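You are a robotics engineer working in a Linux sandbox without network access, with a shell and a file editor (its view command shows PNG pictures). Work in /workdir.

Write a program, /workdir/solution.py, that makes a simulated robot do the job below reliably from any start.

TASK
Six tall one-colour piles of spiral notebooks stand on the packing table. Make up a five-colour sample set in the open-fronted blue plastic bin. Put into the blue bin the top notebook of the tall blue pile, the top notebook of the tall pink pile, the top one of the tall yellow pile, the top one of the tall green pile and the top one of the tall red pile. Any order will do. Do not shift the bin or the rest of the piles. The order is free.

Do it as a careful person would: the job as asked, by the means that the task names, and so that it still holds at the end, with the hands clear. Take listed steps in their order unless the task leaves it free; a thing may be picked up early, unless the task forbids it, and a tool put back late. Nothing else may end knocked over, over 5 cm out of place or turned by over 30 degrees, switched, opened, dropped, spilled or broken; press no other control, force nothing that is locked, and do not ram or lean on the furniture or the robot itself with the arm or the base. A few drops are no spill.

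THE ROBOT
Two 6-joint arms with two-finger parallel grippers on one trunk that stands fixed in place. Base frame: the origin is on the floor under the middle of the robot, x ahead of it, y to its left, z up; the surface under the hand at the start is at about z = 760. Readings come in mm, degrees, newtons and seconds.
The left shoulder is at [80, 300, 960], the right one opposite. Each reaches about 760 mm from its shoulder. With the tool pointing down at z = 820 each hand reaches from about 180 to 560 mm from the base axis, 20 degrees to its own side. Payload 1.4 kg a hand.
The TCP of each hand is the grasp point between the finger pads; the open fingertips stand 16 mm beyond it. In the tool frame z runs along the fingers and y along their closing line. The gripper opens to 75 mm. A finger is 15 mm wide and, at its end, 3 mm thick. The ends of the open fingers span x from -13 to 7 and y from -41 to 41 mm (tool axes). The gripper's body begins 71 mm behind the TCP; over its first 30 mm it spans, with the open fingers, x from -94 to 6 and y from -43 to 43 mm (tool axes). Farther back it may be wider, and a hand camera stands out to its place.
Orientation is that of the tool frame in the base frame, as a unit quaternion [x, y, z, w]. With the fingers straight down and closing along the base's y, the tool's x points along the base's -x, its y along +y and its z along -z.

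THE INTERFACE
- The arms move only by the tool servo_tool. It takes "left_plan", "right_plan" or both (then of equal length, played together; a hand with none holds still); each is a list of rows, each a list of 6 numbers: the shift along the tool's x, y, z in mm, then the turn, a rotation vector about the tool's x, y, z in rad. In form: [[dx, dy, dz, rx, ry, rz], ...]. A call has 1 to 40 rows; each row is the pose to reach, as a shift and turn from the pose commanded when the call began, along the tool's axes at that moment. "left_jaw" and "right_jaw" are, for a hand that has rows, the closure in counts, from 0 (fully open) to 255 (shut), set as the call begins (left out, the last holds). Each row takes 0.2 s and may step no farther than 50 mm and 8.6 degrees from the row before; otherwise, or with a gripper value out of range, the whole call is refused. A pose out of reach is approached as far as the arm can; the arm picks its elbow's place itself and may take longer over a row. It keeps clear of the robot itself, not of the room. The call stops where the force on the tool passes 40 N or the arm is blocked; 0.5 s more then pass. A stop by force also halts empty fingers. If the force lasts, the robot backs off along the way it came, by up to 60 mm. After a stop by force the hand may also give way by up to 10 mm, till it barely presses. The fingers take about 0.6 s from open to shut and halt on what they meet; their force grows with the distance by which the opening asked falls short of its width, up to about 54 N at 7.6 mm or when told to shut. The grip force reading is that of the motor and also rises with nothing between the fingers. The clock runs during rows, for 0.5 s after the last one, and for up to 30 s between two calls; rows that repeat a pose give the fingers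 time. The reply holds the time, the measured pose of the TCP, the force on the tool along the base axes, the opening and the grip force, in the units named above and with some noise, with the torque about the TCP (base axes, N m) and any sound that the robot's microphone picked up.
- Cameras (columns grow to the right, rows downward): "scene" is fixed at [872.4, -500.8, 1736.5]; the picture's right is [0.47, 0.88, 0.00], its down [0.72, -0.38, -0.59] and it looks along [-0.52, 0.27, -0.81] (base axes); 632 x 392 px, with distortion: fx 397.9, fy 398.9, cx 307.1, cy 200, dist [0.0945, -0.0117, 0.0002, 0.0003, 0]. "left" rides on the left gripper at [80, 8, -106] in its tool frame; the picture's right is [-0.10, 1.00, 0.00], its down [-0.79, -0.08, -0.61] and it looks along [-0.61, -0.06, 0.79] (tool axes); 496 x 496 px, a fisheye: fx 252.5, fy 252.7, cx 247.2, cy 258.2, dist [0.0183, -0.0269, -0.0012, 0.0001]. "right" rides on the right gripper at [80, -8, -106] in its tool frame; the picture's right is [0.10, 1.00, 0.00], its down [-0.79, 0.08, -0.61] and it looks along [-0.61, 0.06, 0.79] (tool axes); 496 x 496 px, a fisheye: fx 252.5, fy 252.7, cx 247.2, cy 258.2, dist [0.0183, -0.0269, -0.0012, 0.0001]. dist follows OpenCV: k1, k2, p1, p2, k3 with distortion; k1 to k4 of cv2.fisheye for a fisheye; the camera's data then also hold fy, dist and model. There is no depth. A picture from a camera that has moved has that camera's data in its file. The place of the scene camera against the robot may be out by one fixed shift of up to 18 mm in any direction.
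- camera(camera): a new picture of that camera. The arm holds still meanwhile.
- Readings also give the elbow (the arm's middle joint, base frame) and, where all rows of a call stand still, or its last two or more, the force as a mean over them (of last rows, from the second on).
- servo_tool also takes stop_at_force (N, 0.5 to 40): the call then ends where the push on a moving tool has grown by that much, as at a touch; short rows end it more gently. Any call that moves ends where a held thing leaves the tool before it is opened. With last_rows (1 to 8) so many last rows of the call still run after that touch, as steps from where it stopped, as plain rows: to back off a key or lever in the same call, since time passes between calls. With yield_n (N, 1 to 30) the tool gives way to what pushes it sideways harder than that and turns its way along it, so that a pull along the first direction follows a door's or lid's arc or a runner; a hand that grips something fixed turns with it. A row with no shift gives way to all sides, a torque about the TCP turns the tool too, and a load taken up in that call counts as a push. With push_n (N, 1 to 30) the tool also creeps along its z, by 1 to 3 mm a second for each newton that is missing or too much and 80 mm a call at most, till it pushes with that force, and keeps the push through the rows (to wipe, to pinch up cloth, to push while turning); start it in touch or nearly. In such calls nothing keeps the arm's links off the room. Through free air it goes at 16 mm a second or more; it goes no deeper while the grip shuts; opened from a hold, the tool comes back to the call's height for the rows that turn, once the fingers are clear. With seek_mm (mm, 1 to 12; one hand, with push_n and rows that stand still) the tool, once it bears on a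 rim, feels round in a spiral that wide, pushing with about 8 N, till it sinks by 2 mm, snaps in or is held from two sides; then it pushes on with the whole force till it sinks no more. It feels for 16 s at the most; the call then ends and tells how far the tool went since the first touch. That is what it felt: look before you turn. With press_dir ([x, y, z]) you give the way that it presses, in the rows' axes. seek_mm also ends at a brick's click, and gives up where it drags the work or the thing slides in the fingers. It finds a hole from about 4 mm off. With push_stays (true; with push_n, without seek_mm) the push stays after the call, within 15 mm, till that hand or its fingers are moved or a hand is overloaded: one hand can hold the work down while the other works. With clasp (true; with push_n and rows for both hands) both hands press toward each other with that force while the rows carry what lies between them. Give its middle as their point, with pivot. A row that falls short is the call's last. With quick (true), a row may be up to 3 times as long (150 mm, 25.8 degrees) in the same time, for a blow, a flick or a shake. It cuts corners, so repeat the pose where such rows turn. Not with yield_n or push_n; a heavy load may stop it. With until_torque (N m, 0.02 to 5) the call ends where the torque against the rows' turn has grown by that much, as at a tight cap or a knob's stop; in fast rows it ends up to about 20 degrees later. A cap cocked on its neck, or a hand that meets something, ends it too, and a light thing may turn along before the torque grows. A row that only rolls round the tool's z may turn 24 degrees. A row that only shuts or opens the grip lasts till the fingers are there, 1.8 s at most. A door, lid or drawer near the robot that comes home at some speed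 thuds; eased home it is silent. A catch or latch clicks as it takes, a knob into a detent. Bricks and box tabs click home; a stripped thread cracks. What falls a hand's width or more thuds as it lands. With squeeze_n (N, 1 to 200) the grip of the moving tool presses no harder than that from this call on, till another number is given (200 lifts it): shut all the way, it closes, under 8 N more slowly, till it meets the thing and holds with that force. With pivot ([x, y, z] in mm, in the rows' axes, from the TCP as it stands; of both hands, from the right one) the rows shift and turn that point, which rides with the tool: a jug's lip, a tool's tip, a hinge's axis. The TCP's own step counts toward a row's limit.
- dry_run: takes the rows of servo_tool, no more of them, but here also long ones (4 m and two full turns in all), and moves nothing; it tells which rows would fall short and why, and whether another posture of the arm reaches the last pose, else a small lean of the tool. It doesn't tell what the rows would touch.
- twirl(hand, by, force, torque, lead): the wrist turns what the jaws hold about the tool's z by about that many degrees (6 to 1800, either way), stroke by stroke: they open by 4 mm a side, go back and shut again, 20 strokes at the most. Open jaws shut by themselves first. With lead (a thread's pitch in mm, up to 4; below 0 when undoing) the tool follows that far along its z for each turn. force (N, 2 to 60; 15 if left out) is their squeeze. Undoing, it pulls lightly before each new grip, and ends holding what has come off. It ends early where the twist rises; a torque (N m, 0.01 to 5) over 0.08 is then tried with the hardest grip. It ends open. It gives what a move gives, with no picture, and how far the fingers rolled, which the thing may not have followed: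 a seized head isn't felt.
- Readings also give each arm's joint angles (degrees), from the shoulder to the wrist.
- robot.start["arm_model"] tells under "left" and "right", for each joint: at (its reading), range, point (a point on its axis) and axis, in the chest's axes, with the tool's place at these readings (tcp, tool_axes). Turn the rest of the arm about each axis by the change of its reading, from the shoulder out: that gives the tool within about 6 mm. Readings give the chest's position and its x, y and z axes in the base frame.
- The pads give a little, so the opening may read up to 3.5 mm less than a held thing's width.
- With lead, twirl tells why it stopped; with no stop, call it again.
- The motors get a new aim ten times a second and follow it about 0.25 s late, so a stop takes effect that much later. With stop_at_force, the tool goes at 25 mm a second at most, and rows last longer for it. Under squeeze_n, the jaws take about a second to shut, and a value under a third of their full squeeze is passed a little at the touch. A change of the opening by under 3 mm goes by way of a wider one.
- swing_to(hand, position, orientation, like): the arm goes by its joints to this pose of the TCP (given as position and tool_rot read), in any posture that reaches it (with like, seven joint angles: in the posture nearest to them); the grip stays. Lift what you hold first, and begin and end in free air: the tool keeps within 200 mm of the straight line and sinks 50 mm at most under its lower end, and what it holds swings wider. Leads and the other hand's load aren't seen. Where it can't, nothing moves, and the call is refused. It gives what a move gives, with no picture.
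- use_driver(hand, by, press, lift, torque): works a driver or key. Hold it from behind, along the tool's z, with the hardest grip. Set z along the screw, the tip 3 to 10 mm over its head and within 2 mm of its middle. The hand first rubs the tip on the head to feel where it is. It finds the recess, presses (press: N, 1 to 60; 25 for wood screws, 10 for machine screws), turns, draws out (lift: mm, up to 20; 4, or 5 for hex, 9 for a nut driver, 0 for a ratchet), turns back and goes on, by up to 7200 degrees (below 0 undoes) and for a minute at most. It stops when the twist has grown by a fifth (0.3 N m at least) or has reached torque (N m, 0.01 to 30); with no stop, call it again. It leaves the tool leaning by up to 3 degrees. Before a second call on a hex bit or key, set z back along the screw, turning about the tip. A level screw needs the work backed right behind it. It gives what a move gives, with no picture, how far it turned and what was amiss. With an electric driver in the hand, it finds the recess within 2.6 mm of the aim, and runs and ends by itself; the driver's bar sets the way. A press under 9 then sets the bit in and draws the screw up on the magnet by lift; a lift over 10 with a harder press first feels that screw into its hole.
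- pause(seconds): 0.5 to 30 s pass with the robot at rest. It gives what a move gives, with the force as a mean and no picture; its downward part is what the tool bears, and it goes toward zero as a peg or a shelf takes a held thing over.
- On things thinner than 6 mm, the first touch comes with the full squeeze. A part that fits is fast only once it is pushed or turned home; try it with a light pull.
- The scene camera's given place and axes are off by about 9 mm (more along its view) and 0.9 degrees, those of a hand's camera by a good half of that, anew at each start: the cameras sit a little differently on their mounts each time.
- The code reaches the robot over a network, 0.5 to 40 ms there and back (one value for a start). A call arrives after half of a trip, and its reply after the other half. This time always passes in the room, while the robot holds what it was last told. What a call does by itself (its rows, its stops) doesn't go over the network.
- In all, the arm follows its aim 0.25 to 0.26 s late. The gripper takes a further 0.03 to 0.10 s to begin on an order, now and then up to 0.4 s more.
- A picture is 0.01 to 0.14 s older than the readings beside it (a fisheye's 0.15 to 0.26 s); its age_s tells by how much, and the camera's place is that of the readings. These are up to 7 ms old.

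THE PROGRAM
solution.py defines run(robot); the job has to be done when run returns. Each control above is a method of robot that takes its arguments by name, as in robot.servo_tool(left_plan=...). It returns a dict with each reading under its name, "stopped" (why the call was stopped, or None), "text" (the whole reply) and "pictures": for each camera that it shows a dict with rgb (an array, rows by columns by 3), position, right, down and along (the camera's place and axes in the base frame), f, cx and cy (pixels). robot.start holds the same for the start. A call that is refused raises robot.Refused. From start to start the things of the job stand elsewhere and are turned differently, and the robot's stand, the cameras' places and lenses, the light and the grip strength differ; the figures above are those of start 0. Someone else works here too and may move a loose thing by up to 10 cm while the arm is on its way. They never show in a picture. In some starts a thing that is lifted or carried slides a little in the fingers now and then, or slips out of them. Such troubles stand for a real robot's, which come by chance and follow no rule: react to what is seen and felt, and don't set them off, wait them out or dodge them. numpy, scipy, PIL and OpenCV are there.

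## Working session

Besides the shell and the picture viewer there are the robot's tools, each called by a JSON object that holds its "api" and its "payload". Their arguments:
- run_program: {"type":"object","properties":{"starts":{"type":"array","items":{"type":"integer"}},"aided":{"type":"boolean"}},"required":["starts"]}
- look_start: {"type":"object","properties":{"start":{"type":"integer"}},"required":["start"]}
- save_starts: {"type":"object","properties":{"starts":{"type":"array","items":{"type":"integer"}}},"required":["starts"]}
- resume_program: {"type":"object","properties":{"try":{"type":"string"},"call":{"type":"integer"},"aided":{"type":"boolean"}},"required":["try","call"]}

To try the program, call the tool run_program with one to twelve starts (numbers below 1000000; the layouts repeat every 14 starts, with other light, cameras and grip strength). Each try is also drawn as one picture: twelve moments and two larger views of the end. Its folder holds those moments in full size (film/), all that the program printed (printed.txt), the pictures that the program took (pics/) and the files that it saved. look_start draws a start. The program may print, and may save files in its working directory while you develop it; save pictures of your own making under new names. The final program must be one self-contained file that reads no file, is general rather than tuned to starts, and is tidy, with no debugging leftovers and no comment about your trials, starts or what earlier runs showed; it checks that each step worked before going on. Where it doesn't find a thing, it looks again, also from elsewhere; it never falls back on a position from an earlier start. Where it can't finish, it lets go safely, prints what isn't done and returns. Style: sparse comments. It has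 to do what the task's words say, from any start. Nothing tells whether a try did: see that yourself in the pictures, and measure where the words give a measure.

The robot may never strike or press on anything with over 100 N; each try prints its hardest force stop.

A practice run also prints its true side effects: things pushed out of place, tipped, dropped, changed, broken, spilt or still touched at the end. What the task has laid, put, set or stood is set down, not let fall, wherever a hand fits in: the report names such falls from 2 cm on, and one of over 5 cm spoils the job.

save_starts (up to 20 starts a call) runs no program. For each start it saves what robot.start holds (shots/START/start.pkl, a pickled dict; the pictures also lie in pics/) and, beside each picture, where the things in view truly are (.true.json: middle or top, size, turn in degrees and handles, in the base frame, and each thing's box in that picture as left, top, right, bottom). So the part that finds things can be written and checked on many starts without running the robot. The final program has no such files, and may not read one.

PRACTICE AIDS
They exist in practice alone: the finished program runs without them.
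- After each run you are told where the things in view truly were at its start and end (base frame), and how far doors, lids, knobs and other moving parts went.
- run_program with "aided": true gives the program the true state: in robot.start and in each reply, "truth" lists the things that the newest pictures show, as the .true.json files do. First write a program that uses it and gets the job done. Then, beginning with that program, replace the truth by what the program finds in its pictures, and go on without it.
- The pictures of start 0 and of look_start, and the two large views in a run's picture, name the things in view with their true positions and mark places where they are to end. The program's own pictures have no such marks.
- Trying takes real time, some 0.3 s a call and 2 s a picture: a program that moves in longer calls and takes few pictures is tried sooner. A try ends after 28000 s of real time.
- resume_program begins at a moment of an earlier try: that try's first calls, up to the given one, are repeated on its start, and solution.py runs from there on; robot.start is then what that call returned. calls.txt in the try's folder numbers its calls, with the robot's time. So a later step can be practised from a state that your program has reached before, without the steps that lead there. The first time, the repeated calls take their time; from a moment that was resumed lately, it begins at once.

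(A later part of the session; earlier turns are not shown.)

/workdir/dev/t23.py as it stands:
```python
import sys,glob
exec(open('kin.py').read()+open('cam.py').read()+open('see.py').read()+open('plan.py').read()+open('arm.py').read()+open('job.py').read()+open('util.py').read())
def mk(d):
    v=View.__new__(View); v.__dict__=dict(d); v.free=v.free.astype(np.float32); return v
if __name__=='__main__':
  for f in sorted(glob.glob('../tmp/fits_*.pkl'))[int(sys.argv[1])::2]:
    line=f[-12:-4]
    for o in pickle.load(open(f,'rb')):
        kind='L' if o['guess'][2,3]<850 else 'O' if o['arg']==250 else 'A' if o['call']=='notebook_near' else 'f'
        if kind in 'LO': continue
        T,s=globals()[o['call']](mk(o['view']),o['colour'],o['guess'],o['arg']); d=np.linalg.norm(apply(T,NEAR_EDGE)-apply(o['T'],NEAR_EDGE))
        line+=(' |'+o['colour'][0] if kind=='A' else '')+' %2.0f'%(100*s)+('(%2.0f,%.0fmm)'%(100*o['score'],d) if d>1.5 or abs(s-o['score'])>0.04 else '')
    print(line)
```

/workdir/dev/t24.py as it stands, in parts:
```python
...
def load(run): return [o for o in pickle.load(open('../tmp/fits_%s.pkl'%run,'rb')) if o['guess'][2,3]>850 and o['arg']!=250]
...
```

```bash
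cd /workdir/dev; cat see.py
```

```text
def sample(image, uv):
    flat = uv.reshape(-1, uv.shape[-2], 2).astype(np.float32)
    return cv2.remap(image, flat, None, cv2.INTER_LINEAR).reshape(uv.shape[:-1] + image.shape[2:])


def blur(image, sigma):
    return cv2.GaussianBlur(image.astype(np.float32), (0, 0), sigma)


def gradients(image):
    return cv2.Sobel(image, -1, 1, 0) / 8, cv2.Sobel(image, -1, 0, 1) / 8


def tint(view, hue, core, rim):
    """How strongly each pixel shows this hue: fully within `core` degrees, not at all past `rim`."""
    r, g, b = np.moveaxis(blur(view.rgb, 0.5), -1, 0)
    u, v = r - (g + b) / 2, 0.866 * (g - b)
    off = np.abs((np.degrees(np.arctan2(v, u)) - hue + 180) % 360 - 180)
    return (np.hypot(u, v) * np.clip((rim - off) / (rim - core), 0, 1)).astype(np.float32)


def along_lines(lines, spacing):
    points, directions = [], []
    for a, b in np.array(lines, float):
        n = max(2, int(np.linalg.norm(b - a) / spacing))
        points.append(a + (b - a) * ((np.arange(n) + 0.5) / n)[:, None])
        directions.append(np.tile(unit(b - a), (n, 1)))
    return np.vstack(points), np.vstack(directions)


def with_normals(view, T, points, directions):
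    """Pixels and image normals of edge points; T takes them to camera coordinates."""
    uv = view.pixels(apply(T, points))
    t = view.pixels(apply(T, points + directions)) - uv
    return uv, t[:, ::-1] * [1, -1] / np.maximum(np.linalg.norm(t, axis=1, keepdims=True), 1e-9)


def flow(view, T, points):
    """Pixel motion of points for each mm and degree that their frame T moves."""
    base = view.pixels(apply(T, points))
    steps = np.diag([1, 1, 1] + [np.radians(1)] * 3) * 0.1
    return np.stack([(view.pixels(apply(T @ from_six(s), points)) - base) * 10 for s in steps], -1)


def moved(T, step):
    return T @ from_six(np.r_[step[:3], np.radians(step[3:])])


def offset(A, B):
    d = six(inv(A) @ B)
    return np.r_[d[:3], np.degrees(d[3:])]


def solve_step(J, residual, weight, drift, spread):
    """One Gauss-Newton step with a prior; `drift` is how far the pose has left the prior."""
    stiff = 1 / np.square(spread)
    H = (J.T * weight) @ J + np.diag(stiff)
    return np.linalg.solve(H, (J.T * weight) @ residual - stiff * drift)


def nearest_edge(response, uv, normals, reach):
    """Signed distance to the best edge along each normal, and its strength."""
    o = np.arange(-reach, reach + 0.01, 0.25)
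    r = response(uv[:, None] + o[:, None] * normals[:, None], normals[:, None])
    j = (r * np.exp(-0.5 * (o / reach) ** 2)).argmax(1)
    return o[j], r[np.arange(len(j)), j] * (np.abs(o[j]) < reach)


class HandCamera:
    """Keeps the camera's true place on the gripper, found from the outline of the open fingers."""
    OUTER = [(4.7, 40.3, 16), (5.3, 44.6, -11.2), (6.3, 59.9, -51)]
    PAD_NEAR = [(4.3, 37.5, 16), (5.9, 40.6, -56)]
    PAD_FAR = [(-10.1, 37.4, 10.5), (-49.4, 39.8, -34.2)]

    def __init__(self, picture, tool):
        self.given = inv(tool) @ View(picture).T
        self.mount = self.given
        self.edges = []
        lines = np.array([self.OUTER[:2], self.OUTER[1:], self.PAD_NEAR, self.PAD_FAR])
        self.points, self.directions = along_lines(np.r_[lines, lines * [1, -1, 1]], 3.0)

    def response(self, uv, n):
        each = [np.linalg.norm(sample(gx, uv) * n[..., :1] + sample(gy, uv) * n[..., 1:], axis=-1)
                for gx, gy in self.edges]
        return np.mean(np.sqrt(np.minimum(each, 1.0)), 0) ** 2

    def calibrate(self, view):
        self.edges.append(gradients(blur(np.sqrt(view.rgb + 8.0), 1.0)))
        T0 = inv(self.given)
        _, n = with_normals(view, T0, self.points, self.directions)
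        grid = np.mgrid[-13.5:14:1.5, -13.5:14:1.5, -30:31:2.0].reshape(3, -1).T
        uv = view.pixels(apply(T0, self.points) + grid[:, None])
        T = shift(*grid[np.sqrt(self.response(uv, n[None])).mean(1).argmax()]) @ T0
        for reach in (4, 3, 2, 2, 2, 2):
            uv, n = with_normals(view, T, self.points, self.directions)
            miss, strength = nearest_edge(self.response, uv, n, reach)
            weight = np.minimum(strength / 0.3, 1) ** 2 / (1 + (miss / 0.8) ** 2)
            J = np.einsum("ni,nij->nj", n, flow(view, T, self.points))
            T = moved(T, solve_step(J, miss, weight, offset(T0, T), [8, 8, 8, 0.3, 0.3, 0.3]))
        self.mount = inv(T)

    def view(self, picture, tool, opening):
        view = View(picture)
        if opening > 74 and len(self.edges) < 5:
            self.calibrate(view)
        view.T = tool @ self.mount
        y, seen = opening / 2, inv(self.mount)
        finger = np.array([(5, y - 1, 17), (5, y + 4, 17), (-10, y - 1, 12), (-65, y, -55), (7, y + 28, -58),
                           (7, y, -64), (-20, y + 28, -101)])
        body = np.array([(7, s * 62, z) for s in (-1, 1) for z in (-62, -85, -125)] + [(7, 0, -62), (0, 0, -150)])
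        hidden = np.zeros(view.rgb.shape[:2], np.uint8)
        for part in (finger, finger * [1, -1, 1], body):
            cv2.fillConvexPoly(hidden, cv2.convexHull(view.pixels(apply(seen, part)).astype(np.int32)), 1)
        rows, columns = np.indices(hidden.shape)
        hidden[np.hypot(columns - view.c[0], rows - view.c[1]) > 1.07 * view.f[0]] = 1
        view.free = 1.0 - cv2.dilate(hidden, np.ones((5, 5), np.uint8)).astype(np.float32)
        return view


# A notebook's frame: x from the label end to the far end, y away from the spiral, origin on the cover.
BOOK_LOW, BOOK_HIGH = np.array([-62.5, -35.0, -8.0]), np.array([62.5, 41.0, 0.0])
LENGTH, THICK = 125.0, 8.0
HUES = {"blue": (196, 16, 26), "pink": (325, 17, 26), "yellow": (53, 9, 20), "green": (134, 18, 45),
        "red": (5, 14, 22)}


def cover_print():
    """A cover at 4 px a mm in three layers: the card, the teeth at its ends and the label. Rows run along y."""
    card, teeth, label = np.ones((304, 500), np.float32), *np.zeros((2, 304, 500), np.float32)

    def px(x, y):
        return int(round(4 * (x + 62.5))), int(round(4 * (y + 35)))

    for y, end in product(np.arange(-35, 40, 7.6), (-1, 1)):
        cv2.fillConvexPoly(teeth, np.array([px(62.5 * end, y), px(54.5 * end, y + 3.8), px(62.5 * end, y + 7.6)]), 1)
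    for x in np.arange(-56.5, 58, 6.27):
        cv2.circle(card, px(x, -30.7), 5, 0.05, -1)
        cv2.line(card, px(x, -30.7), px(x + 1, -35), 0.15, 4)
    cv2.rectangle(label, px(-26, -18), px(0, 31), 1, 3)
    cv2.rectangle(label, px(-21.8, -11), px(-13.2, 23.5), 0.5, -1)
    cv2.rectangle(label, px(-7.6, -13), px(-4.6, 25.5), 0.3, -1)
    return blur(np.dstack([card, teeth * card, label]), 1.5)


COVER = cover_print()


def usual_mix(colour):
    """How much of its hue each layer of a cover adds in ordinary light."""
    return np.array([1, -0.2, -0.2 if colour == "yellow" else -0.8], np.float32)


def fit_notebook(view, colour, guess, spread, scales=(3.0, 2.0, 1.2, 0.8)):
    """Aligns a drawn notebook with the picture; gives its pose and how well the two agree (0 to 1)."""
    camera, (hue, core, rim) = inv(view.T), HUES[colour]
    corners = np.array([(x, y, 0) for x in (-62.5, 0, 62.5) for y in (-35, 41)])
    uv = view.project(apply(guess, corners))
    zoom = min(1.0, np.ptp(uv, axis=0).max() / 110)
    low = np.maximum(uv.min(0) - 26 * zoom, 0).astype(int)
    high = np.minimum(uv.max(0) + 26 * zoom, view.rgb.shape[1::-1]).astype(int)
    if (high - low).min() < 16 or np.ptp(uv, axis=0).max() > 330:
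        return guess, 0.0
    window = np.s_[low[1]:high[1], low[0]:high[0]]
    seen, free = tint(view, hue, core + 7, rim + 7)[window], view.free[window]
    fine = np.stack(np.meshgrid(*[np.arange(a, b, 0.5) - 0.25 for a, b in zip(low, high)]), -1)
    rays = view.rays(fine).reshape(fine.shape[:2] + (3,)).astype(np.float32)

    def halve(image):
        return cv2.resize(image.astype(np.float32), seen.shape[::-1], interpolation=cv2.INTER_AREA)

    def draw(T):
        eye = inv(camera @ T).astype(np.float32)
        d = rays @ eye[:3, :3].T + 1e-9
        a, b = (BOOK_LOW - eye[:3, 3]).astype(np.float32) / d, (BOOK_HIGH - eye[:3, 3]).astype(np.float32) / d
        enter, leave = np.minimum(a, b).max(-1), np.maximum(a, b).min(-1)
        hit = (enter < leave) & (enter > 0)
        spot = np.clip(eye[:3, 3] + d * np.where(hit, enter, np.abs(b[..., 2]))[..., None], BOOK_LOW, BOOK_HIGH)
        cover = hit & (spot[..., 2] > -0.01)
        layers = halve(cover[..., None] * sample(COVER, np.clip(4 * (spot - BOOK_LOW)[..., :2] - 0.5, 0, [499, 303])))
        return layers @ usual_mix(colour), layers, halve(hit), halve(spot)

    def centred(T):
        shade, _, solid, _ = draw(T)
        pad = int(24 * zoom)
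        mask = cv2.dilate((solid > 0.5).astype(np.uint8), np.ones((3, 3), np.uint8)) * free
        wide = np.pad(blur(seen, 1.2), pad, mode="edge")
        match = cv2.matchTemplate(wide, blur(shade, 1.2), cv2.TM_CCOEFF_NORMED, mask=mask)
        row, column = np.unravel_index(np.where(match <= 1, match, 0).argmax(), match.shape)
        J = flow(view, camera @ T, corners)[..., :3].mean(0)
        return T @ shift(*np.linalg.pinv(J) @ [column - pad, row - pad])

    T, score = centred(guess), 0.0
    for scale in scales:
        sigma = max(0.7, scale * zoom)
        target = blur(seen, np.sqrt(sigma ** 2 - 0.4))
        for _ in range(4):
            shade, layers, solid, spot = draw(T)
            distance = cv2.distanceTransform((solid < 0.5).astype(np.uint8), cv2.DIST_L2, 3)
            use = (distance < 1 + sigma) & (free > 0.5)
            if (use & (shade > 0.5)).sum() < 150:
                return T, 0.0
            outside = (distance > 1.5 * sigma) * free
            behind = blur(seen * outside, 2 * sigma) / np.maximum(blur(outside, 2 * sigma), 1e-3)
            behind = np.minimum(behind, np.median(seen[shade > 0.5])) * (1 - solid)
            light = [blur(shade * k, sigma) for k in (1, spot[..., 0] / 60, spot[..., 1] / 40)]
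            light += [blur(k, sigma) for k in (solid, layers[..., 1], layers[..., 2])]
            A, rest = np.stack([k[use] for k in light], 1), (target - blur(behind, sigma))[use]
            gain = np.linalg.solve(A.T @ A + np.diag([1e-3, 1, 1, 0.02 * len(A), 0.004 * len(A), 0.001 * len(A)]), A.T @ rest)
            if gain[0] < 12:
                return T, 0.0
            model = sum(g * k for g, k in zip(gain, light)) + blur(behind, sigma)
            error = (target - model)[use] / gain[0]
            slope = np.stack([g[use] for g in gradients(model.astype(np.float32))], 1) / gain[0]
            J = -np.einsum("ni,nij->nj", slope, flow(view, camera @ T, spot[use]))
            weight = 1 / (1 + (error / (0.35 if scale > 1.5 else 0.15)) ** 2) / (0.3 * sigma) ** 2
            T = moved(T, 1.3 * solve_step(J, error, weight, offset(guess, T), spread))
        detail = [(k - blur(k, 4 * sigma))[use] for k in (target, model)]
        score = np.corrcoef(*detail)[0, 1] * min(1.0, 1.3 * (solid * free).sum() / solid.sum())
    return T, float(score)


def notebook_places(view, colour, centre, radius, heights, headings, count):
    """The likeliest level poses of a cover, from the picture laid flat at each height."""
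    step, size = 2.5, int(2 * (radius + 85) / 2.5)
    art = np.pad(cv2.resize(COVER @ usual_mix(colour), (50, 30), interpolation=cv2.INTER_AREA), 3)
    art = blur(art, 0.8)
    seen = tint(view, *HUES[colour]) * view.free
    grid = (np.indices((size, size))[::-1].transpose(1, 2, 0) - (size - 1) / 2) * step
    found = []
    for heading in headings:
        for z in heights:
            T = pose(turn(UP, heading), [centre[0], centre[1], z])
            flat = blur(sample(seen, view.project(apply(T, np.dstack([grid, 0 * grid[..., 0]])))), 0.8)
            match = cv2.matchTemplate(flat, art, cv2.TM_CCOEFF_NORMED)
            match *= np.clip(cv2.matchTemplate(flat, art, cv2.TM_CCORR) / art.sum() / 70, 0, 1)
            peaks = (match == cv2.dilate(match, np.ones((9, 9), np.uint8))) & (match > 0.3)
            for row, column in np.argwhere(peaks):
                x, y = grid[row, column] + (np.array(art.shape[::-1]) - 1) / 2 * step
                found.append((match[row, column], T @ shift(x, y - 3, 0)))
    best = []
    for score, T in sorted(found, key=lambda f: -f[0]):
        if all(gap(T, other)[0] > 14 or gap(T, other)[1] > 25 for _, other in best):
            best.append((score, T))
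            if len(best) == count:
                break
    return best


# The bin's frame: x from the open front to the back wall, origin under the middle of its floor.
BIN_LONG, BIN_WIDE, BIN_TALL, BIN_LIP, BIN_FLOOR = 116.5, 73.5, 125.0, 65.0, 4.0
BIN_HUE, BENCH = (224, 9, 17), 760.0


def bin_walls():
    a, b, h = BIN_LONG, BIN_WIDE, BIN_TALL
    walls = [[(-a, s * b, 0), (a, s * b, 0), (a, s * b, h), (-a, s * b, h)] for s in (-1, 1)]
    walls += [[(x, -b, 0), (x, b, 0), (x, b, z), (x, -b, z)] for x, z in ((a, h), (-a, BIN_LIP))]
    return np.array(walls + [[(-a, -b, 0), (a, -b, 0), (a, b, 0), (-a, b, 0)]], float)


def bin_outline(view, T):
    walls = bin_walls()
    t = np.linspace(0, 1, 8, endpoint=False)[:, None]
    rims = walls[:, :, None] + (np.roll(walls, -1, 1) - walls)[:, :, None] * t
    mask = np.zeros(view.rgb.shape[:2], np.uint8)
    for rim in view.project(apply(T, rims.reshape(len(walls), -1, 3))):
        cv2.fillPoly(mask, [np.round(np.clip(rim, -2000, 2000) * 8).astype(np.int32)], 1, shift=3)
    return mask.astype(np.float32)


def bin_colours(view):
    """How much each pixel looks like the bin's plastic, and how much like a coloured cover."""
    bright = blur(view.rgb, 0.5).max(-1) + 25
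    blue = np.clip((tint(view, *BIN_HUE) / bright - 0.07) / 0.18, 0, 1)
    cover = np.clip((tint(view, 0, 180, 181) / bright - 0.2) / 0.15, 0, 1) * (1 - blue)
    return blue.astype(np.float32), cover.astype(np.float32)


def bin_agreement(view, blue, cover, T):
    """Share of the drawn bin that is blue, less the share of its surround that is blue too."""
    mask = bin_outline(view, T)
    width = 2 * int(np.sqrt(mask.sum()) / 14) + 3
    ring = (cv2.dilate(mask, np.ones((width, width), np.uint8)) - mask) * view.free
    mask *= view.free * (1 - 0.8 * cover)
    if mask.sum() < 400:
        return 0.0
    return float((blue * mask).sum() / mask.sum() - (blue * ring).sum() / max(ring.sum(), 1))


def fit_bin(view, blue, guess, spread, reaches=(24, 18, 12, 8, 5, 4, 3, 3)):
    """Draws the bin's outline onto the blue in the picture; gives its pose and the share of outline met."""
    walls = bin_walls()[:4]
    points, directions = along_lines([(w[i - 1], w[i]) for w in walls for i in range(4)], 5.0)
    points[:, 2] -= BIN_TALL / 2
    gx, gy = gradients(blur(blue, 1.0))
    clear = cv2.erode(view.free, np.ones((5, 5), np.uint8), borderValue=0)
    up, camera = shift(0, 0, BIN_TALL / 2), inv(view.T)
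    T, met = guess @ up, 0.0

    def response(uv, n):
        return -(sample(gx, uv) * n[..., 0] + sample(gy, uv) * n[..., 1]) * sample(clear, uv)

    for reach in reaches:
        mask = bin_outline(view, T @ inv(up))
        uv, n = with_normals(view, camera @ T, points, directions)
        outward = sample(mask, uv - 2.5 * n) - sample(mask, uv + 2.5 * n)
        use = (np.abs(outward) > 0.8) & (sample(clear, uv) > 0.99)
        if use.sum() < 20:
            return guess, 0.0
        n = n[use] * np.sign(outward[use])[:, None]
        miss, strength = nearest_edge(response, uv[use], n, reach)
        weight = np.clip(strength / 0.15, 0, 1) / (1 + (miss / max(1.0, reach / 2.5)) ** 2) / max(2.0, reach / 2) ** 2
        J = np.einsum("ni,nij->nj", n, flow(view, camera @ T, points[use]))
        T = moved(T, solve_step(J, miss, weight, offset(guess @ up, T), spread))
        met = np.mean((strength > 0.06) & (np.abs(miss) < 2))
    return T @ inv(up), float(met)


def best_bin(view, guesses, spread):
    """Fits the bin from each guess; gives the best pose and its score (0 to 1)."""
    blue, cover = bin_colours(view)
    best = None, 0.0
    for guess in guesses:
        T, _ = fit_bin(view, blue, guess, spread)
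        x, y, _ = apply(inv(guess), T[:3, 3])
        T, met = fit_bin(view, blue, T, spread, (8, 5, 3, 3))
        score = np.sqrt(met) * bin_agreement(view, blue, cover, T)
        if score > best[1]:
            best = T, score
    return best


def bin_guesses(view):
    """The bin at every heading on the largest blue patches of a picture."""
    blue = (bin_colours(view)[0] * view.free > 0.5).astype(np.uint8)
    solid = cv2.dilate(cv2.morphologyEx(blue, cv2.MORPH_OPEN, np.ones((3, 3), np.uint8)), np.ones((7, 7), np.uint8))
    _, _, stats, middles = cv2.connectedComponentsWithStats(solid)
    largest = [i for i in 1 + np.argsort(-stats[1:, cv2.CC_STAT_AREA])[:2] if stats[i, cv2.CC_STAT_AREA] > 800]
    spots = [view.on_level(middles[i], BENCH + BIN_TALL / 2)[0] for i in largest]
    return [pose(turn(UP, heading), [x, y, BENCH])
            for x, y, _ in spots if np.hypot(x, y) < 900 for heading in range(0, 360, 30)]


def area_in_bin(view, colour, bin_):
    """Square centimetres of this cover colour that show within the bin."""
    grid = np.mgrid[-110:111:4.0, -68:69:4.0, 25:26].reshape(3, -1).T
    uv = view.project(apply(bin_, grid))[None]
    strength = tint(view, *HUES[colour]) / (blur(view.rgb, 0.5).max(-1) + 25)
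    return 0.16 * float((sample(strength * view.free, uv) > 0.33).sum())
```

```bash
cd /workdir/dev; cat kin.py cam.py
```

```text
"""Pinches the top notebook of five piles by its overhanging end and lays each one into the blue bin."""
from collections import namedtuple
from itertools import product

import cv2
import numpy as np
from scipy.optimize import least_squares
from scipy.spatial.transform import Rotation as Rot

AHEAD, LEFT, UP = np.eye(3)


def unit(v):
    return np.asarray(v, float) / np.linalg.norm(v)


def turn(axis, deg):
    return cv2.Rodrigues(unit(axis) * np.radians(deg))[0]


def cross(a, b):
    return np.array([a[1] * b[2] - a[2] * b[1], a[2] * b[0] - a[0] * b[2], a[0] * b[1] - a[1] * b[0]])


def pose(R, p):
    T = np.eye(4)
    T[:3, :3], T[:3, 3] = R, p
    return T


def shift(x=0.0, y=0.0, z=0.0):
    return pose(np.eye(3), [x, y, z])


def spin(axis, deg, about=(0.0, 0.0, 0.0)):
    R = turn(axis, deg)
    return pose(R, about - R @ about)


def inv(T):
    return pose(T[:3, :3].T, -T[:3, :3].T @ T[:3, 3])


def apply(T, pts):
    return np.asarray(pts, float) @ T[:3, :3].T + T[:3, 3]


def six(T):
    return np.r_[T[:3, 3], Rot.from_matrix(T[:3, :3]).as_rotvec()]


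def from_six(v):
    return pose(cv2.Rodrigues(np.array(v[3:], float))[0], v[:3])


def gap(A, B):
    d = six(inv(A) @ B)
    return np.linalg.norm(d[:3]), np.degrees(np.linalg.norm(d[3:]))


def between(A, B, share):
    return A @ from_six(six(inv(A) @ B) * share)


def heading_of(T):
    return np.degrees(np.arctan2(T[1, 0], T[0, 0]))


def levelled(T):
    return pose(turn(UP, heading_of(T)), T[:3, 3])


class Kinematics:
    """Joints as read, in degrees: yaw, upper arm, elbow, wrist pitch, wrist side, roll; `bias` makes them true."""
    UPPER, FORE, LINK, CRANK = 264.0, 252.2, 74.0, 13.8
    WRIST = np.array([-44.0, 0.0, -166.3])
    LOW = np.array([-140.0, -88, 20, -88, -88, -118])
    HIGH = np.array([140.0, 118, 175, 88, 88, 118])

    def __init__(self, side):
        self.foot = np.array([60.0, 300.0 if side == "left" else -300.0, 960.0])
        self.bias = np.zeros(6)

    def frames(self, q):
        q = q + self.bias
        yaw = turn(UP, q[0])
        out, normal = yaw[:, 0], yaw[:, 1]

        def along(deg):
            return out * np.sin(np.radians(deg)) + UP * np.cos(np.radians(deg))

        shoulder = self.foot + 20 * out
        elbow = shoulder + self.UPPER * along(q[1])
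        pitch = elbow + self.FORE * along(q[1] + q[2] - self.CRANK)
        link = along(q[1] + q[2] + q[3])
        wrist = pitch + self.LINK * link
        across = cross(normal, link)
        R = turn(across, q[4]) @ np.array([across, normal, link]).T @ turn(UP, q[5])
        return shoulder, elbow, pitch, wrist, across, pose(R, wrist - R @ self.WRIST)

    def forward(self, q):
        return self.frames(q)[-1]

    def inverse(self, T):
        R = T[:3, :3]
        w = apply(T, self.WRIST) - self.foot
        yaw = np.arctan2(w[1], w[0])
        out = np.array([np.cos(yaw), np.sin(yaw), 0.0])
        normal = cross(UP, out)
        total = np.arctan2(R[:, 2] @ out, R[2, 2]) % (2 * np.pi)
        link = out * np.sin(total) + UP * np.cos(total)
        side = -np.degrees(np.arcsin(np.clip(R[:, 2] @ normal, -1, 1)))
        across = cross(normal, link)
        roll = np.degrees(np.arctan2(-across @ R[:, 1], across @ R[:, 0]))
        d = w - 20 * out - self.LINK * link
        r = np.linalg.norm(d)
        c = np.clip((r * r - self.UPPER ** 2 - self.FORE ** 2) / (2 * self.UPPER * self.FORE), -1, 1)
        bend = np.arccos(c)
        upper = np.arctan2(d @ out, d[2]) - np.arctan2(self.FORE * np.sin(bend), self.UPPER + self.FORE * c)
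        upper, elbow = np.degrees(upper), np.degrees(bend) + self.CRANK
        return np.array([np.degrees(yaw), upper, elbow, np.degrees(total) - upper - elbow, side, roll]) - self.bias

    def margin(self, T):
        """Degrees left to the nearest joint limit or to the stretched elbow."""
        q = self.inverse(T)
        return min((q - self.LOW).min(), (self.HIGH - q).min(), q[2] + min(0, self.bias[2]) - self.CRANK - 15)


def reading(reply, side):
    return pose(Rot.from_quat(reply[side + "_tool_rot"]).as_matrix(), reply[side + "_position"])


class View:
    """One picture with its lens; `T` takes camera coordinates to the base frame."""

    def __init__(self, pic):
        self.rgb = np.ascontiguousarray(pic["rgb"])
        u, _, vt = np.linalg.svd(np.c_[pic["right"], pic["down"], pic["along"]])
        self.T = pose(u @ vt, pic["position"])
        self.f = np.array([pic["f"], pic.get("fy", pic["f"])])
        self.c = np.array([pic["cx"], pic["cy"]])
        self.dist = np.array(pic.get("dist", np.zeros(5)), float)
        self.fisheye = pic.get("model") == "fisheye"
        self.free = np.ones(self.rgb.shape[:2], np.float32)
        self.K = np.array([[self.f[0], 0, self.c[0]], [0, self.f[1], self.c[1]], [0, 0, 1]])

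    def pixels(self, p):
        """Pixels of points given in camera coordinates."""
        x, y, z = p[..., 0], p[..., 1], p[..., 2]
        k = self.dist
        if self.fisheye:
            r = np.maximum(np.hypot(x, y), 1e-9)
            t = np.arctan2(r, z)
            t2 = np.minimum(t * t, 2.0)
            s = t * (1 + t2 * (k[0] + t2 * (k[1] + t2 * (k[2] + t2 * k[3])))) / r
            return np.stack([x * s, y * s], -1) * self.f + self.c
        x, y = x / np.maximum(z, 1e-3), y / np.maximum(z, 1e-3)
        r2 = np.minimum(x * x + y * y, 2.0)
        s = 1 + r2 * (k[0] + r2 * (k[1] + r2 * k[4]))
        return np.stack([x * s + 2 * k[2] * x * y + k[3] * (r2 + 2 * x * x),
                         y * s + k[2] * (r2 + 2 * y * y) + 2 * k[3] * x * y], -1) * self.f + self.c

    def project(self, pts):
        return self.pixels(apply(inv(self.T), pts))

    def rays(self, uv):
        """Unit rays through pixels, in camera coordinates."""
        uv = np.asarray(uv, float).reshape(-1, 2)
        if self.fisheye:
            d = (uv - self.c) / self.f
            r = np.maximum(np.linalg.norm(d, axis=1), 1e-9)
            t = np.linspace(0, 1.4, 300)
            k = self.dist
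            t = np.interp(r, t * (1 + k[0] * t ** 2 + k[1] * t ** 4 + k[2] * t ** 6 + k[3] * t ** 8), t)
            return np.c_[d * (np.sin(t) / r)[:, None], np.cos(t)]
        d = np.c_[cv2.undistortPoints(uv[:, None], self.K, self.dist)[:, 0], np.ones(len(uv))]
        return d / np.linalg.norm(d, axis=1)[:, None]

    def on_level(self, uv, z):
        d = self.rays(uv) @ self.T[:3, :3].T
        return self.T[:3, 3] + d * ((z - self.T[2, 3]) / np.minimum(d[:, 2], -1e-3))[:, None]
```

```bash
cd /workdir; ls; ls tries 2>/dev/null | tail -20; ls dev/tmp | head -50; cat dev/util.py dev/replay.py dev/t28.py dev/t25.py dev/t27.py
```

```text
dev
pics
runs
shots
solution.py
start0
tmp
import pickle, json, sys
from mont import mont
np.set_printoptions(precision=1,suppress=True,linewidth=200)
def box_edges(size):
    s=np.array(size)/2; E=[]
    for ax in range(3):
        o=[i for i in range(3) if i!=ax]
        for a in (-1,1):
            for b in (-1,1):
                p=np.zeros(3); p[o[0]]=a*s[o[0]]; p[o[1]]=b*s[o[1]]; q=p.copy(); p[ax]=-s[ax]; q[ax]=s[ax]; E.append((p,q))
    return E
def draw(im,view,T,edges,col,k=1):
    for p,q in edges:
        uv=(view.project(apply(T,np.linspace(p,q,12)))+0.5)*k-0.5
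        cv2.polylines(im,[np.round(np.clip(uv,-1e4,1e4)*16).astype(np.int32)],False,col,1,cv2.LINE_AA,4)
def big(view,k): return cv2.resize(view.rgb[:,:,::-1],None,fx=k,fy=k,interpolation=cv2.INTER_CUBIC)
def truthT(t): return pose(turn(UP,t['yaw']),t['centre'])
def loadpic(f):
    p=json.load(open(f+'.json')); p['rgb']=cv2.imread(f+'.png')[:,:,::-1].copy(); return p
BOOK_E=[(np.array(a)+[0,3,-4],np.array(b)+[0,3,-4]) for a,b in box_edges([125,76,8])]
def BIN_E(): return [(w[i-1],w[i]) for w in bin_walls()[:4] for i in range(4)]
def truth(i):
    th=json.load(open(f'../shots/{i}/pics/000_scene.true.json'))['things']
    b=[t for t in th if t['name']=='parts bin'][0]
    nb=[t for t in th if t['name']=='spiral notebook'][:5]
    B={c:pose(turn(UP,t['yaw']-90),np.array(t['centre'])+[0,0,4]) for c,t in zip(['blue','pink','yellow','red','green'],nb)}
    return B,pose(turn(UP,b['yaw']+90),b['centre'][:2]+[760])
LAY=[0,1,2,3,5,6,7,8,9,10,12,13]
import pickle,glob,sys,os
def replay(run, hook=None, src=None):
    d=glob.glob('/workdir/runs/%s*'%run)[0]; L=pickle.load(open(d+'/log.pkl','rb'))
    code=open(src or d+'/solution.py').read(); G={}
    os.chdir('/workdir/tmp'); exec(code,G); G['note']=lambda *a:None
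    class R:
        start=L[0][1]; Refused=RuntimeError; i=0
        def nxt(s,k):
            s.i+=1
            if s.i>=len(L) or L[s.i][0]!=k: raise EOFError(s.i)
            return L[s.i][1]
        def servo_tool(s,**k): return s.nxt('move')
        def camera(s,**k): return s.nxt('look')
    r=R()
    if hook: hook(G,r)
    try: G['_run'](G['Spy'](r))
    except Exception as e: print('end',repr(e))
    os.chdir('/workdir/dev'); return G,L
if __name__=='__main__':
  for run in sys.argv[1:]:
    obs=[]
    def hook(G,r):
        last={}
        look=G['Arm'].look
        def l2(s):
            v=look(s); v.tool=s.now.copy(); v.side=s.side; v.i=r.i; return v
        G['Arm'].look=l2
        for name in ('fit_notebook','fit_bin'):
            def wrap(f,name):
                def g(view,c,guess,*a):
                    T,sc=f(view,c,guess,*a)
                    if hasattr(view,'tool'): obs.append(dict(i=view.i,side=view.side,tool=view.tool,what=c if name=='fit_notebook' else 'bin',guess=guess,T=T,score=sc,mount=G['inv'](view.tool)@view.T,free=view.free>0.5))
                    return T,sc
                return g
            G[name]=wrap(G[name],name)
    replay(run,hook); pickle.dump(obs,open('/workdir/tmp/obs_%s.pkl'%run,'wb')); print(run,len(obs))
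__name__='x'; exec(open('t23.py').read())
for f in sorted(glob.glob('../tmp/bins_*.pkl')):
    O=pickle.load(open(f,'rb')); line=f[-11:-4]+' empty '+' '.join('%.0f'%area_in_bin(mk(O[0]['view']),c,O[0]['T']) for c in HUES)
    for o in O:
        if o['who']=='place': line+=' | '+' '.join('%3.0f'%area_in_bin(mk(o['view']),c,o['T']) for c in HUES)
    print(line, ' minscore %.2f'%min(o['score'] for o in O))
__name__='x'; exec(open('t23.py').read())
import os,time
for i in sorted(map(int,os.listdir('../shots')))[int(sys.argv[1])::2]:
    S=pickle.load(open(f'../shots/{i}/start.pkl','rb')); v=View(S['pictures']['scene']); B,Tb=truth(i); B0,Tb0=truth(i%14)
    T,s=best_bin(v,bin_guesses(v),[60,60,10,1,1,40]); P=find_piles(v)
    line='%2d bin %.2f %s |'%(i,s,'%2.0fmm %2.0f°'%gap(standing(T),Tb) if T is not None else None)
    for c in HUES: line+=' %s %s'%(c[0],'%3.0f/%2.0f'%gap(P[c],B[c]) if c in P else '  --  ')
    for side in ('left','right'):
        cam=HandCamera(S['pictures'][side],reading(S,side)); cam.view(S['pictures'][side],reading(S,side),75); line+=' %s'%np.round(offset(cam.given,cam.mount)[:3]).astype(int)
    print(line,'' if gap(Tb,Tb0)[0]<2 else 'binmoved %.0f'%gap(Tb,Tb0)[0], '' if gap(B['red'],B0['red'])[0]<2 else 'pilemoved')
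__name__='x'; exec(open('t20.py').read())
import sys
def strip(v,g):
    B=inv(hold(g)); y=41 if g.side>0 else -35; y2=-35 if g.side>0 else 41
    pts=np.r_[np.linspace([110,y,-4],[-62.5,y,-4],110),np.linspace([-62.5,y,-4],[-62.5,y2+(y2-y)*0.6,-4],130)]
    S=np.stack([sample(v.rgb,v.project(apply(B,pts+[0,0,d]))[None])[0] for d in (-2,-1,0,1,2)]).mean(0)
    return S.astype(np.uint8)[:,::-1]
cols=[]
for run in sys.argv[1:]:
    H=heldviews(run); c=[]
    for k in sorted({h[1] for h in H}):
        for h in H:
            if h[1]==k: c+= [strip(h[4],h[3])]*9
        c+=[np.tile(np.uint8([0,0,255]),(240,1))]*2
    cols.append(np.stack(c,1))
mont(cols,4,'../tmp/a.png',1.8)ls: cannot access 'dev/tmp': No such file or directory
```

View /workdir/start0/pics/000_scene.png

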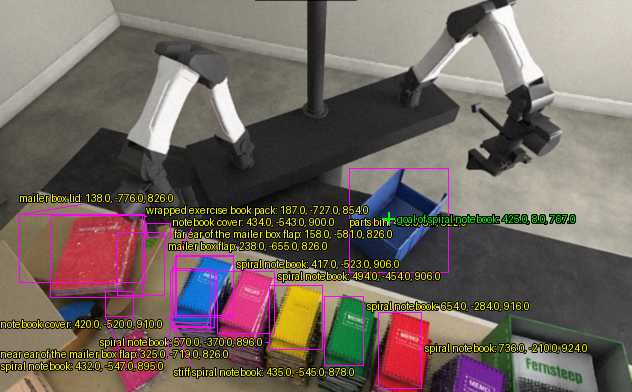

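```bash
cd /workdir/runs; ls | tail -30; cat 010*/notes.txt | grep -E '^(above|before|edge|under)' | awk '{print}' | sed 's/Grasp//' | grep -E '^under' | head -40; ls $(ls -d 010* | head -1)
```

```text
002_start3
003_start3
004_start3
005_start3
006_start3
007_start3
008_start0
008_start1
008_start7
009_start0
009_start7
010_start10
010_start12
010_start13
010_start2
010_start5
010_start6
010_start8
010_start9
under 0.79 [-4.6  2.3  1.4  0.7  0.  -0.1] [-0.2  1.1 -0.1  0.2 -0.5  0.2]
under 0.81 [ 0.1  1.5 -0.5 -0.1  0.1  0.1] [-0.2 -0.9  0.7  0.2  0.1 -0.1]
under 0.87 [ 1.7 -0.7 -0.5 -0.1 -0.  -0. ] [ 0.4 -0.5 -1.5 -0.  -0.1 -0.2]
under 0.72 [ 6.9 -0.6  0.3 -0.  -0.2  1.1] [ 0.8 -2.1  0.3  0.   0.4 -0.1]
under 0.83 [-0.2  1.1  0.3 -0.2  0.1  0.2] [ 0.3  0.5 -0.1  0.1 -0.5  0.2]
under 0.69 [ 3.4  2.5 -2.1  0.6 -0.5 -0.6] [-0.7 -0.5  0.2  0.3 -0.3  0.2]
under 0.64 [-2.6  0.8 -1.   0.  -0.1 -0.4] [-0.4  0.1  0.4  0.2 -0.2 -0.1]
under 0.81 [-0.   0.1  0.1  0.1 -0.1 -0.2] [ 2.2 -0.3  1.5 -0.1  0.2  0.1]
under 0.76 [-1.8 -1.1  0.2 -0.1  0.2 -0.1] [ 1.   0.4  2.  -0.3  0.1 -0. ]
under 0.71 [-1.5 -0.8  0.8 -0.   0.2  0.1] [ 0.4  0.4  1.  -0.2 -0.  -0.2]
under 0.81 [ 0.1 -0.2  1.7  0.1 -0.1 -0. ] [ 0.4  1.1  2.5 -0.2  0.  -0. ]
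under 0.84 [ 2.9 -2.8 -1.4 -0.3 -0.3  0.2] [ 2.2 -1.   0.3  0.1  0.   0. ]
under 0.88 [-1.7  0.3  0.7  0.3  0.2 -0.2] [ 0.7 -0.1 -0.9 -0.3 -0.2 -0.2]
under 0.90 [-1.5  0.4  0.2  0.2  0.2 -0.2] [ 0.9 -0.3  0.6  0.1 -0.  -0.2]
under 0.85 [-2.3  0.2  0.5  0.3 -0.  -0.3] [ 2.1  0.4 -0.7 -0.2  0.   0.1]
under 0.88 [-1.5  0.7  0.1  0.2  0.1 -0.1] [ 1.4  0.6  1.2 -0.1  0.   0. ]
under 0.77 [-0.2 -0.1 -0.2 -0.1 -0.2  0.3] [-1.8  0.8  0.4 -0.1 -0.5  0.1]
under 0.77 [ 5.4 -0.2 -0.4  0.1  0.1 -0.7] [-1.6  3.7 -0.2 -0.3 -0.1  0.2]
under 0.83 [ 0.5  1.2 -0.3  0.4 -0.   0.4] [-0.3  1.5 -0.5 -0.2  0.   0. ]
under 0.87 [-1.4  0.6  0.4  0.1  0.2 -0.1] [-0.7 -1.8 -1.7  0.  -0.2 -0.2]
under 0.84 [-0.2 -0.  -0.1  0.2  0.2  0.1] [-0.8  0.8 -0.1  0.  -0.1 -0.4]
under 0.79 [-1.2  1.4  0.8  0.  -0.   0. ] [ 0.   1.9  1.4  0.1 -0.3 -0. ]
under 0.87 [ 1.3  0.6  0.2  0.   0.1 -0.3] [ 0.3  2.6  0.4 -0.  -0.2  0.1]
under 0.87 [ 0.2  1.  -0.6  0.  -0.1  0.1] [-2.   1.2 -0.8 -0.5  0.2 -0.2]
under 0.83 [-0.8 -1.  -0.9  0.1 -0.  -0. ] [-0.2 -0.6 -0.3  0.1 -0.1 -0.2]
under 0.87 [ 0.4 -3.4 -2.3 -0.3  0.4 -0.6] [-0.4  0.6 -0.7  0.   0.2  0.1]
under 0.86 [ 0.3  0.6 -0.  -0.2 -0.   0.1] [ 0.4  0.5 -0.8  0.1 -0.1 -0.3]
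under 0.83 [ 8.2 -1.8 -1.3 -0.2  0.2 -1.2] [-0.4  1.3 -0.9 -0.1  0.1 -0.1]
under 0.84 [ 8.6 -4.3 -0.6  0.  -0.1 -1.2] [-0.2  0.1  0.   0.1  0.  -0. ]
under 0.73 [ 2.   2.8  1.   0.1 -0.   0.7] [ 0.5 -0.8  0.5 -0.1  0.1  0.2]
under 0.80 [ 0.3  1.   0.4  0.  -0.  -0.1] [-1.2 -0.2  1.5  0.  -0.6  0.2]
calls.txt
film
film.png
log.pkl
notes.txt
pics
printed.txt
solution.py
```

```bash
cd /workdir/runs; cat > ../dev/stats.py <<'E'
import sys,re,glob,numpy as np
np.set_printoptions(precision=1,suppress=True,linewidth=200)
R={}
for p in sys.argv[1:]:
  for f in sorted(glob.glob('/workdir/runs/%s*/notes.txt'%p)):
    for l in open(f):
        w=l.split()
        if w and w[0] in('before','edge','under','bin') and '[' in l:
            a=[np.array(x.split(),float) for x in re.findall(r'\[([^\]]*)\]',l)]
            R.setdefault(w[0],[]).append(np.r_[float(w[1])*100,a[0]])
        if w and w[0]=='above':
            a=[np.array(x.split(),float) for x in re.findall(r'\[([^\]]*)\]',l)]
            R.setdefault(w[0],[]).append(np.r_[float(re.search(r'\) ([-\d.]+) ',l).group(1))*100,a[0]])
for k,v in R.items():
    v=np.array(v); print(k,len(v)); print('  min',v.min(0)); print('  max',v.max(0)); print('  mean',v.mean(0),'sd',v.std(0))
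E
python3 ../dev/stats.py 008 009 010
```

```text
Traceback (most recent call last):
  File "/workdir/runs/../dev/stats.py", line 10, in <module>
    R.setdefault(w[0],[]).append(np.r_[float(w[1])*100,a[0]])
                                       ~~~~~^^^^^^
ValueError: could not convert string to float: 'again'
```

```bash
cd /workdir/runs; sed -i "s/and '\[' in l:/and '[' in l and w[1]!='again':/" ../dev/stats.py; python3 ../dev/stats.py 009 010; grep -h -B3 -A2 -E '^under 0.8. \[ 8' 010*/notes.txt; cat 010_start2/notes.txt | head -60
```

```text
bin 90
  min [ 67.  -18.7 -33.8  -6.8  -3.8  -5.2  -4.6]
  max [93.  37.  17.9 13.1  4.9  6.6  5.5]
  mean [82.7 -0.8 -1.2  0.7  0.   0.3 -0.1] sd [6.3 7.5 7.  3.3 1.3 2.  1.3]
above 42
  min [  0.  -24.2 -40.1 -22.5  -4.5  -4.7  -6.7]
  max [89.  27.1 32.3 26.3  8.7 17.7  5.9]
  mean [75.5 -1.8 -1.9  1.7  0.1 -0.6  0.7] sd [13.8 12.1 15.3 10.2  2.6  3.2  2.5]
before 40
  min [ 66.  -12.  -13.7 -13.8  -3.9  -5.3  -1.6]
  max [92.  29.9 42.8  3.5  3.4  3.3  6.1]
  mean [86.   2.   0.8 -2.5 -0.4  0.2  0.1] sd [5.1 6.3 8.4 3.9 1.7 1.4 1.2]
edge 40
  min [ 43.   -1.8  -3.9  -2.6  -1.2 -12.9  -6. ]
  max [91.  16.3 44.9  1.8  2.3  0.2  0.6]
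  mean [82.   1.   1.2 -0.   0.1 -0.4 -0.2] sd [8.1 2.8 7.2 1.  0.5 2.  1. ]
under 39
  min [64.  -4.6 -4.3 -2.3 -0.3 -0.5 -1.2]
  max [90.   8.6  2.8  1.7  0.7  0.4  1.1]
  mean [81.1  0.3  0.1 -0.2  0.1  0.  -0.1] sd [5.9 2.8 1.4 0.8 0.2 0.2 0.4]
   bias [ 1.1 -0.  -0.5  0.9  1.4 -1.1] [-17.3  -0.8   0.1   0.2  -0.6  -1.1] [715.9 -20.8 912.1]
before 0.88 [ 1.2  3.3 -0.9 -1.   0.5  0.4] [-1.  -1.3 -0.1  0.1 -0.3  0.2]
edge 0.85 [-0.1 -1.9  1.5  0.3 -0.1  0. ] [-0.1 -2.4 -0.   0.4 -0.   0.3]
under 0.83 [ 8.2 -1.8 -1.3 -0.2  0.2 -1.2] [-0.4  1.3 -0.9 -0.1  0.1 -0.1]
gap 7.70
  true away [688.0, -26.0, 994.0] 26 [960.0, 1027.0] [-28.   -1.1  73.8]
--
   bias [ 1.   0.2 -0.7  1.   1.3 -1.4] [ 5.7 12.2 -7.6  2.   0.  -0.7] [704.1  96.4 904.4]
before 0.83 [-3.1  3.2 -1.3  0.   0.  -0.3] [ 0.5  0.9 -0.1 -0.2 -0.2  0.5]
edge 0.84 [ 1.6 -0.7 -0.   0.  -0.1  0.1] [-0.1 -1.7 -0.2  0.3  0.  -0. ]
under 0.84 [ 8.6 -4.3 -0.6  0.  -0.1 -1.2] [-0.2  0.1  0.   0.1  0.  -0. ]
gap 7.70
  true away [668.0, 91.0, 969.0] 17 [944.0, 994.0] [-26.7  -2.3  75.6]
choose right (-1, 25, 20) 11.07
  true bin ([492.0, -18.0, 822.0], -145.0)
bin 0.86 [37.  -7.1 -1.7 -3.4  0.2  2.7]
   bias [ 1.6 -0.  -0.3 -0.9  0.3  1.9] [ 0.   0.   0.3 -1.   1.1  0. ]
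choose right (-1, 25, 20) 9.83
above blue right (-1, 25, 20) 0.83 [ 14.6  32.3 -16.2  -1.5   1.7   5.9]
   bias [-0.3  0.2 -0.8 -1.4  0.3  1.8] [ 21.8  18.5 -10.4  -1.4   1.    4.2] [ 430.4 -595.6  901.6]
before 0.81 [12.   9.  -3.3  0.5 -0.8  0. ] [ 0.5  0.6  2.2 -0.2 -0.5 -0.1]
edge 0.70 [ 1.1  1.5  1.3  0.6 -0.5 -0.6] [-0.1 -0.5  1.9 -0.1 -0.1  0. ]
under 0.64 [-2.6  0.8 -1.   0.  -0.1 -0.4] [-0.4  0.1  0.4  0.2 -0.2 -0.1]
gap 7.80
  true away [386.0, -564.0, 996.0] 22 [966.0, 1025.0] [20.1 -1.6 39.7]
(1, 0, 58, 1) 0
bin 0.84 [13.8  8.1  4.  -1.5  0.3 -2.6]
   bias [ 0.6  0.4 -0.7 -1.9  0.3  2.1] [ 0.   0.   2.  -1.1  0.4  0. ]
(1, 8, 66, 1) 6.92 2
bin 0.78 [ 2.4 -1.4 -3.   0.4  1.  -0.5]
   bias [ 0.7  0.4 -0.6 -2.2  0.5  1.8] [ 0.   0.  -0.8 -0.5  1.2  0. ]
  true near [520.0, -71.0, 837.0] 67 [777.0, 897.0] [23.5  3.9 48.4]
deepest [1.  2.  0.4] 764.00
  true down [522.0, -69.0, 832.0] 67 [771.0, 892.0] [23.5  2.4 48. ]
  true loose [524.0, -68.0, 823.0] 67 [763.0, 883.0] [25.   6.9 55.2]
opened [-3.1  0.5 -3.   0.2 -1.1  0.5]
laid [-4.9 -7.7 -7.6  0.  -0.6  0.2]
lying 0.58 [ 30.3  11.1 -22.  -12.3  -5.   -8.6] [21.9 -1.3 14. ] 2
choose right (-1, 25, 20) 10.02
above pink right (-1, 25, 20) 0.72 [-6.2 -3.1 -2.1 -3.9 -0.7 -6.7]
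   bias [ 0.9  0.5 -1.  -2.   0.3  2. ] [-6.  -0.8 -1.5 -3.7 -0.6 -6.6] [ 506.4 -520.6  910.5]
before 0.85 [ 4.6  9.6 -6.6  2.8  1.5  2.1] [ 1.   1.   0.8 -0.2  0.1 -0.3]
edge 0.83 [ 1.  -0.5 -0.3  0.1 -0.  -0.3] [ 1.3 -1.6  2.2  0.2 -0.2  0.3]
under 0.81 [-0.   0.1  0.1  0.1 -0.1 -0.2] [ 2.2 -0.3  1.5 -0.1  0.2  0.1]
gap 8.00
  true away [467.0, -495.0, 999.0] 24 [968.0, 1030.0] [22.4 -0.  48.7]
(1, 8, 58, 1) 1
bin 0.81 [-3.7  0.3  0.1 -0.3  0.5  0.4]
   bias [ 0.8  0.6 -0.9 -2.1  0.4  2.1] [ 0.   0.   0.1 -0.2  0.4  0. ]
(1, 8, 58, 1) 5.86 1
bin 0.77 [ 1.9  1.3 -0.6 -0.  -0.3 -0.7]
   bias [ 0.9  0.5 -0.9 -2.1  0.4  2. ] [ 0.   0.  -0.4 -0.3  0.   0. ]
  true near [526.0, -59.0, 835.0] 58 [778.0, 891.0] [18.4  1.4 59.5]
deepest [ 1.   0.4 -1.7] 774.00
  true down [529.0, -58.0, 830.0] 58 [773.0, 886.0] [18.3  0.6 59. ]
  true loose [534.0, -62.0, 826.0] 53 [771.0, 880.0] [18.4 -0.6 62.1]
opened [-1.4 -1.2 -0.5  0.6 -0.2  0. ]
laid [-0.9 -5.1 -1.7  0.3 -0.1 -0.1]
lying 0.83 [ 26.9   9.  -10.1  -4.9  -4.1  -5.4] [21.9  2.1 24. ] 1
choose right (-1, 25, 20) 9.48
above yellow right (-1, 25, 20) 0.82 [-10.3   6.6 -12.8  -0.9  -0.6  -6.3]
   bias [ 0.7  0.7 -1.2 -2.1  0.3  1.8] [ -8.7   6.8 -11.5  -0.9  -0.8  -6.2] [ 584.7 -437.1  900.5]
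before 0.87 [ 4.5 11.  -7.2  2.6  0.7  1.2] [ 1.8  2.4  0.9 -0.3  0.3 -0.2]
edge 0.79 [ 1.2 -1.  -0.   0.2 -0.  -0. ] [ 0.5 -1.1  2.8  0.1 -0.5  0.4]
under 0.76 [-1.8 -1.1  0.2 -0.1  0.2 -0.1] [ 1.   0.4  2.  -0.3  0.1 -0. ]
gap 7.80
  true away [543.0, -414.0, 987.0] 24 [954.0, 1020.0] [23.5 -0.  50.4]
(1, 8, 58, 1) 2
bin 0.81 [-1.2  0.3  0.2 -0.3  0.2  1. ]
   bias [ 0.7  0.7 -1.2 -2.1  0.3  1.9] [ 0.   0.   0.2 -0.2  0.2  0. ]
(1, 8, 58, 1) 5.31 2
bin 0.75 [ 1.9 -0.2 -0.6 -0.   0.7 -0.7]
   bias [ 0.8  0.7 -1.1 -2.2  0.4  1.8] [ 0.   0.  -0.4 -0.2  0.8  0. ]
```

```bash
cd /workdir/dev; grep -l -E '^under 0.[0-9]+ \[ [5-8]\.' ../runs/0{09,10}*/notes.txt; cat > t29.py <<'E'
import pickle,glob,sys,re
import numpy as np
for d in sorted(glob.glob('/workdir/runs/010*')):
    L=pickle.load(open(d+'/log.pkl','rb'))
    U=[l for l in open(d+'/notes.txt') if l.startswith('under')]
    k=0
    for i,(kind,r) in enumerate(L):
        if kind=='move' and any(a.endswith('_jaw') and b==255 for a,b in r['order'].items()):
            looks=[x[1] for x in L[:i] if x[0]=='look'][-3:]
            side=r['side']; p=np.array(r[side+'_position'])
            out=[]
            for lk in looks:
                nb=[u for u in lk['truth'] if u['name']=='spiral notebook']
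                u=min(nb,key=lambda u:np.linalg.norm(np.array(u['centre'])-p))
                out.append(u['centre']+[u['yaw']])
            print(d[-8:],U[k].split(']')[0],np.array(out[2])-out[0]); k+=1
E
python3 t29.py
```

```text
../runs/010_start12/notes.txt
../runs/010_start6/notes.txt
../runs/010_start9/notes.txt
_start12 under 0.79 [-4.6  2.3  1.4  0.7  0.  -0.1 [0. 0. 0. 0.]
_start12 under 0.81 [ 0.1  1.5 -0.5 -0.1  0.1  0.1 [0. 0. 0. 0.]
_start12 under 0.87 [ 1.7 -0.7 -0.5 -0.1 -0.  -0.  [0. 0. 0. 0.]
_start12 under 0.72 [ 6.9 -0.6  0.3 -0.  -0.2  1.1 [8. 0. 0. 1.]
_start12 under 0.83 [-0.2  1.1  0.3 -0.2  0.1  0.2 [0. 0. 0. 0.]
_start13 under 0.69 [ 3.4  2.5 -2.1  0.6 -0.5 -0.6 [0. 0. 0. 0.]
0_start2 under 0.64 [-2.6  0.8 -1.   0.  -0.1 -0.4 [0. 0. 0. 0.]
0_start2 under 0.81 [-0.   0.1  0.1  0.1 -0.1 -0.2 [0. 0. 0. 0.]
0_start2 under 0.76 [-1.8 -1.1  0.2 -0.1  0.2 -0.1 [0. 0. 0. 0.]
0_start2 under 0.71 [-1.5 -0.8  0.8 -0.   0.2  0.1 [1. 0. 0. 0.]
0_start2 under 0.81 [ 0.1 -0.2  1.7  0.1 -0.1 -0.  [0. 0. 0. 0.]
0_start5 under 0.84 [ 2.9 -2.8 -1.4 -0.3 -0.3  0.2 [0. 0. 0. 0.]
0_start5 under 0.88 [-1.7  0.3  0.7  0.3  0.2 -0.2 [0. 0. 0. 0.]
0_start5 under 0.90 [-1.5  0.4  0.2  0.2  0.2 -0.2 [0. 0. 0. 0.]
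0_start5 under 0.85 [-2.3  0.2  0.5  0.3 -0.  -0.3 [0. 0. 0. 0.]
0_start5 under 0.88 [-1.5  0.7  0.1  0.2  0.1 -0.1 [0. 0. 0. 0.]
0_start6 under 0.77 [-0.2 -0.1 -0.2 -0.1 -0.2  0.3 [0. 0. 0. 0.]
0_start6 under 0.77 [ 5.4 -0.2 -0.4  0.1  0.1 -0.7 [ 6. -1.  0. -1.]
0_start6 under 0.83 [ 0.5  1.2 -0.3  0.4 -0.   0.4 [0. 0. 0. 0.]
0_start6 under 0.87 [-1.4  0.6  0.4  0.1  0.2 -0.1 [0. 0. 0. 0.]
0_start6 under 0.84 [-0.2 -0.  -0.1  0.2  0.2  0.1 [0. 0. 0. 0.]
0_start8 under 0.79 [-1.2  1.4  0.8  0.  -0.   0.  [0. 0. 0. 0.]
0_start8 under 0.87 [ 1.3  0.6  0.2  0.   0.1 -0.3 [1. 0. 0. 0.]
0_start8 under 0.87 [ 0.2  1.  -0.6  0.  -0.1  0.1 [0. 0. 0. 0.]
0_start8 under 0.83 [-0.8 -1.  -0.9  0.1 -0.  -0.  [0. 0. 0. 0.]
0_start8 under 0.87 [ 0.4 -3.4 -2.3 -0.3  0.4 -0.6 [ 0. -1.  0.  0.]
0_start9 under 0.86 [ 0.3  0.6 -0.  -0.2 -0.   0.1 [0. 0. 0. 0.]
0_start9 under 0.83 [ 8.2 -1.8 -1.3 -0.2  0.2 -1.2 [ 8. -2.  0. -1.]
0_start9 under 0.84 [ 8.6 -4.3 -0.6  0.  -0.1 -1.2 [ 5. -3.  0. -1.]
0_start9 under 0.73 [ 2.   2.8  1.   0.1 -0.   0.7 [3. 0. 0. 1.]
0_start9 under 0.80 [ 0.3  1.   0.4  0.  -0.  -0.1 [0. 0. 0. 0.]
```

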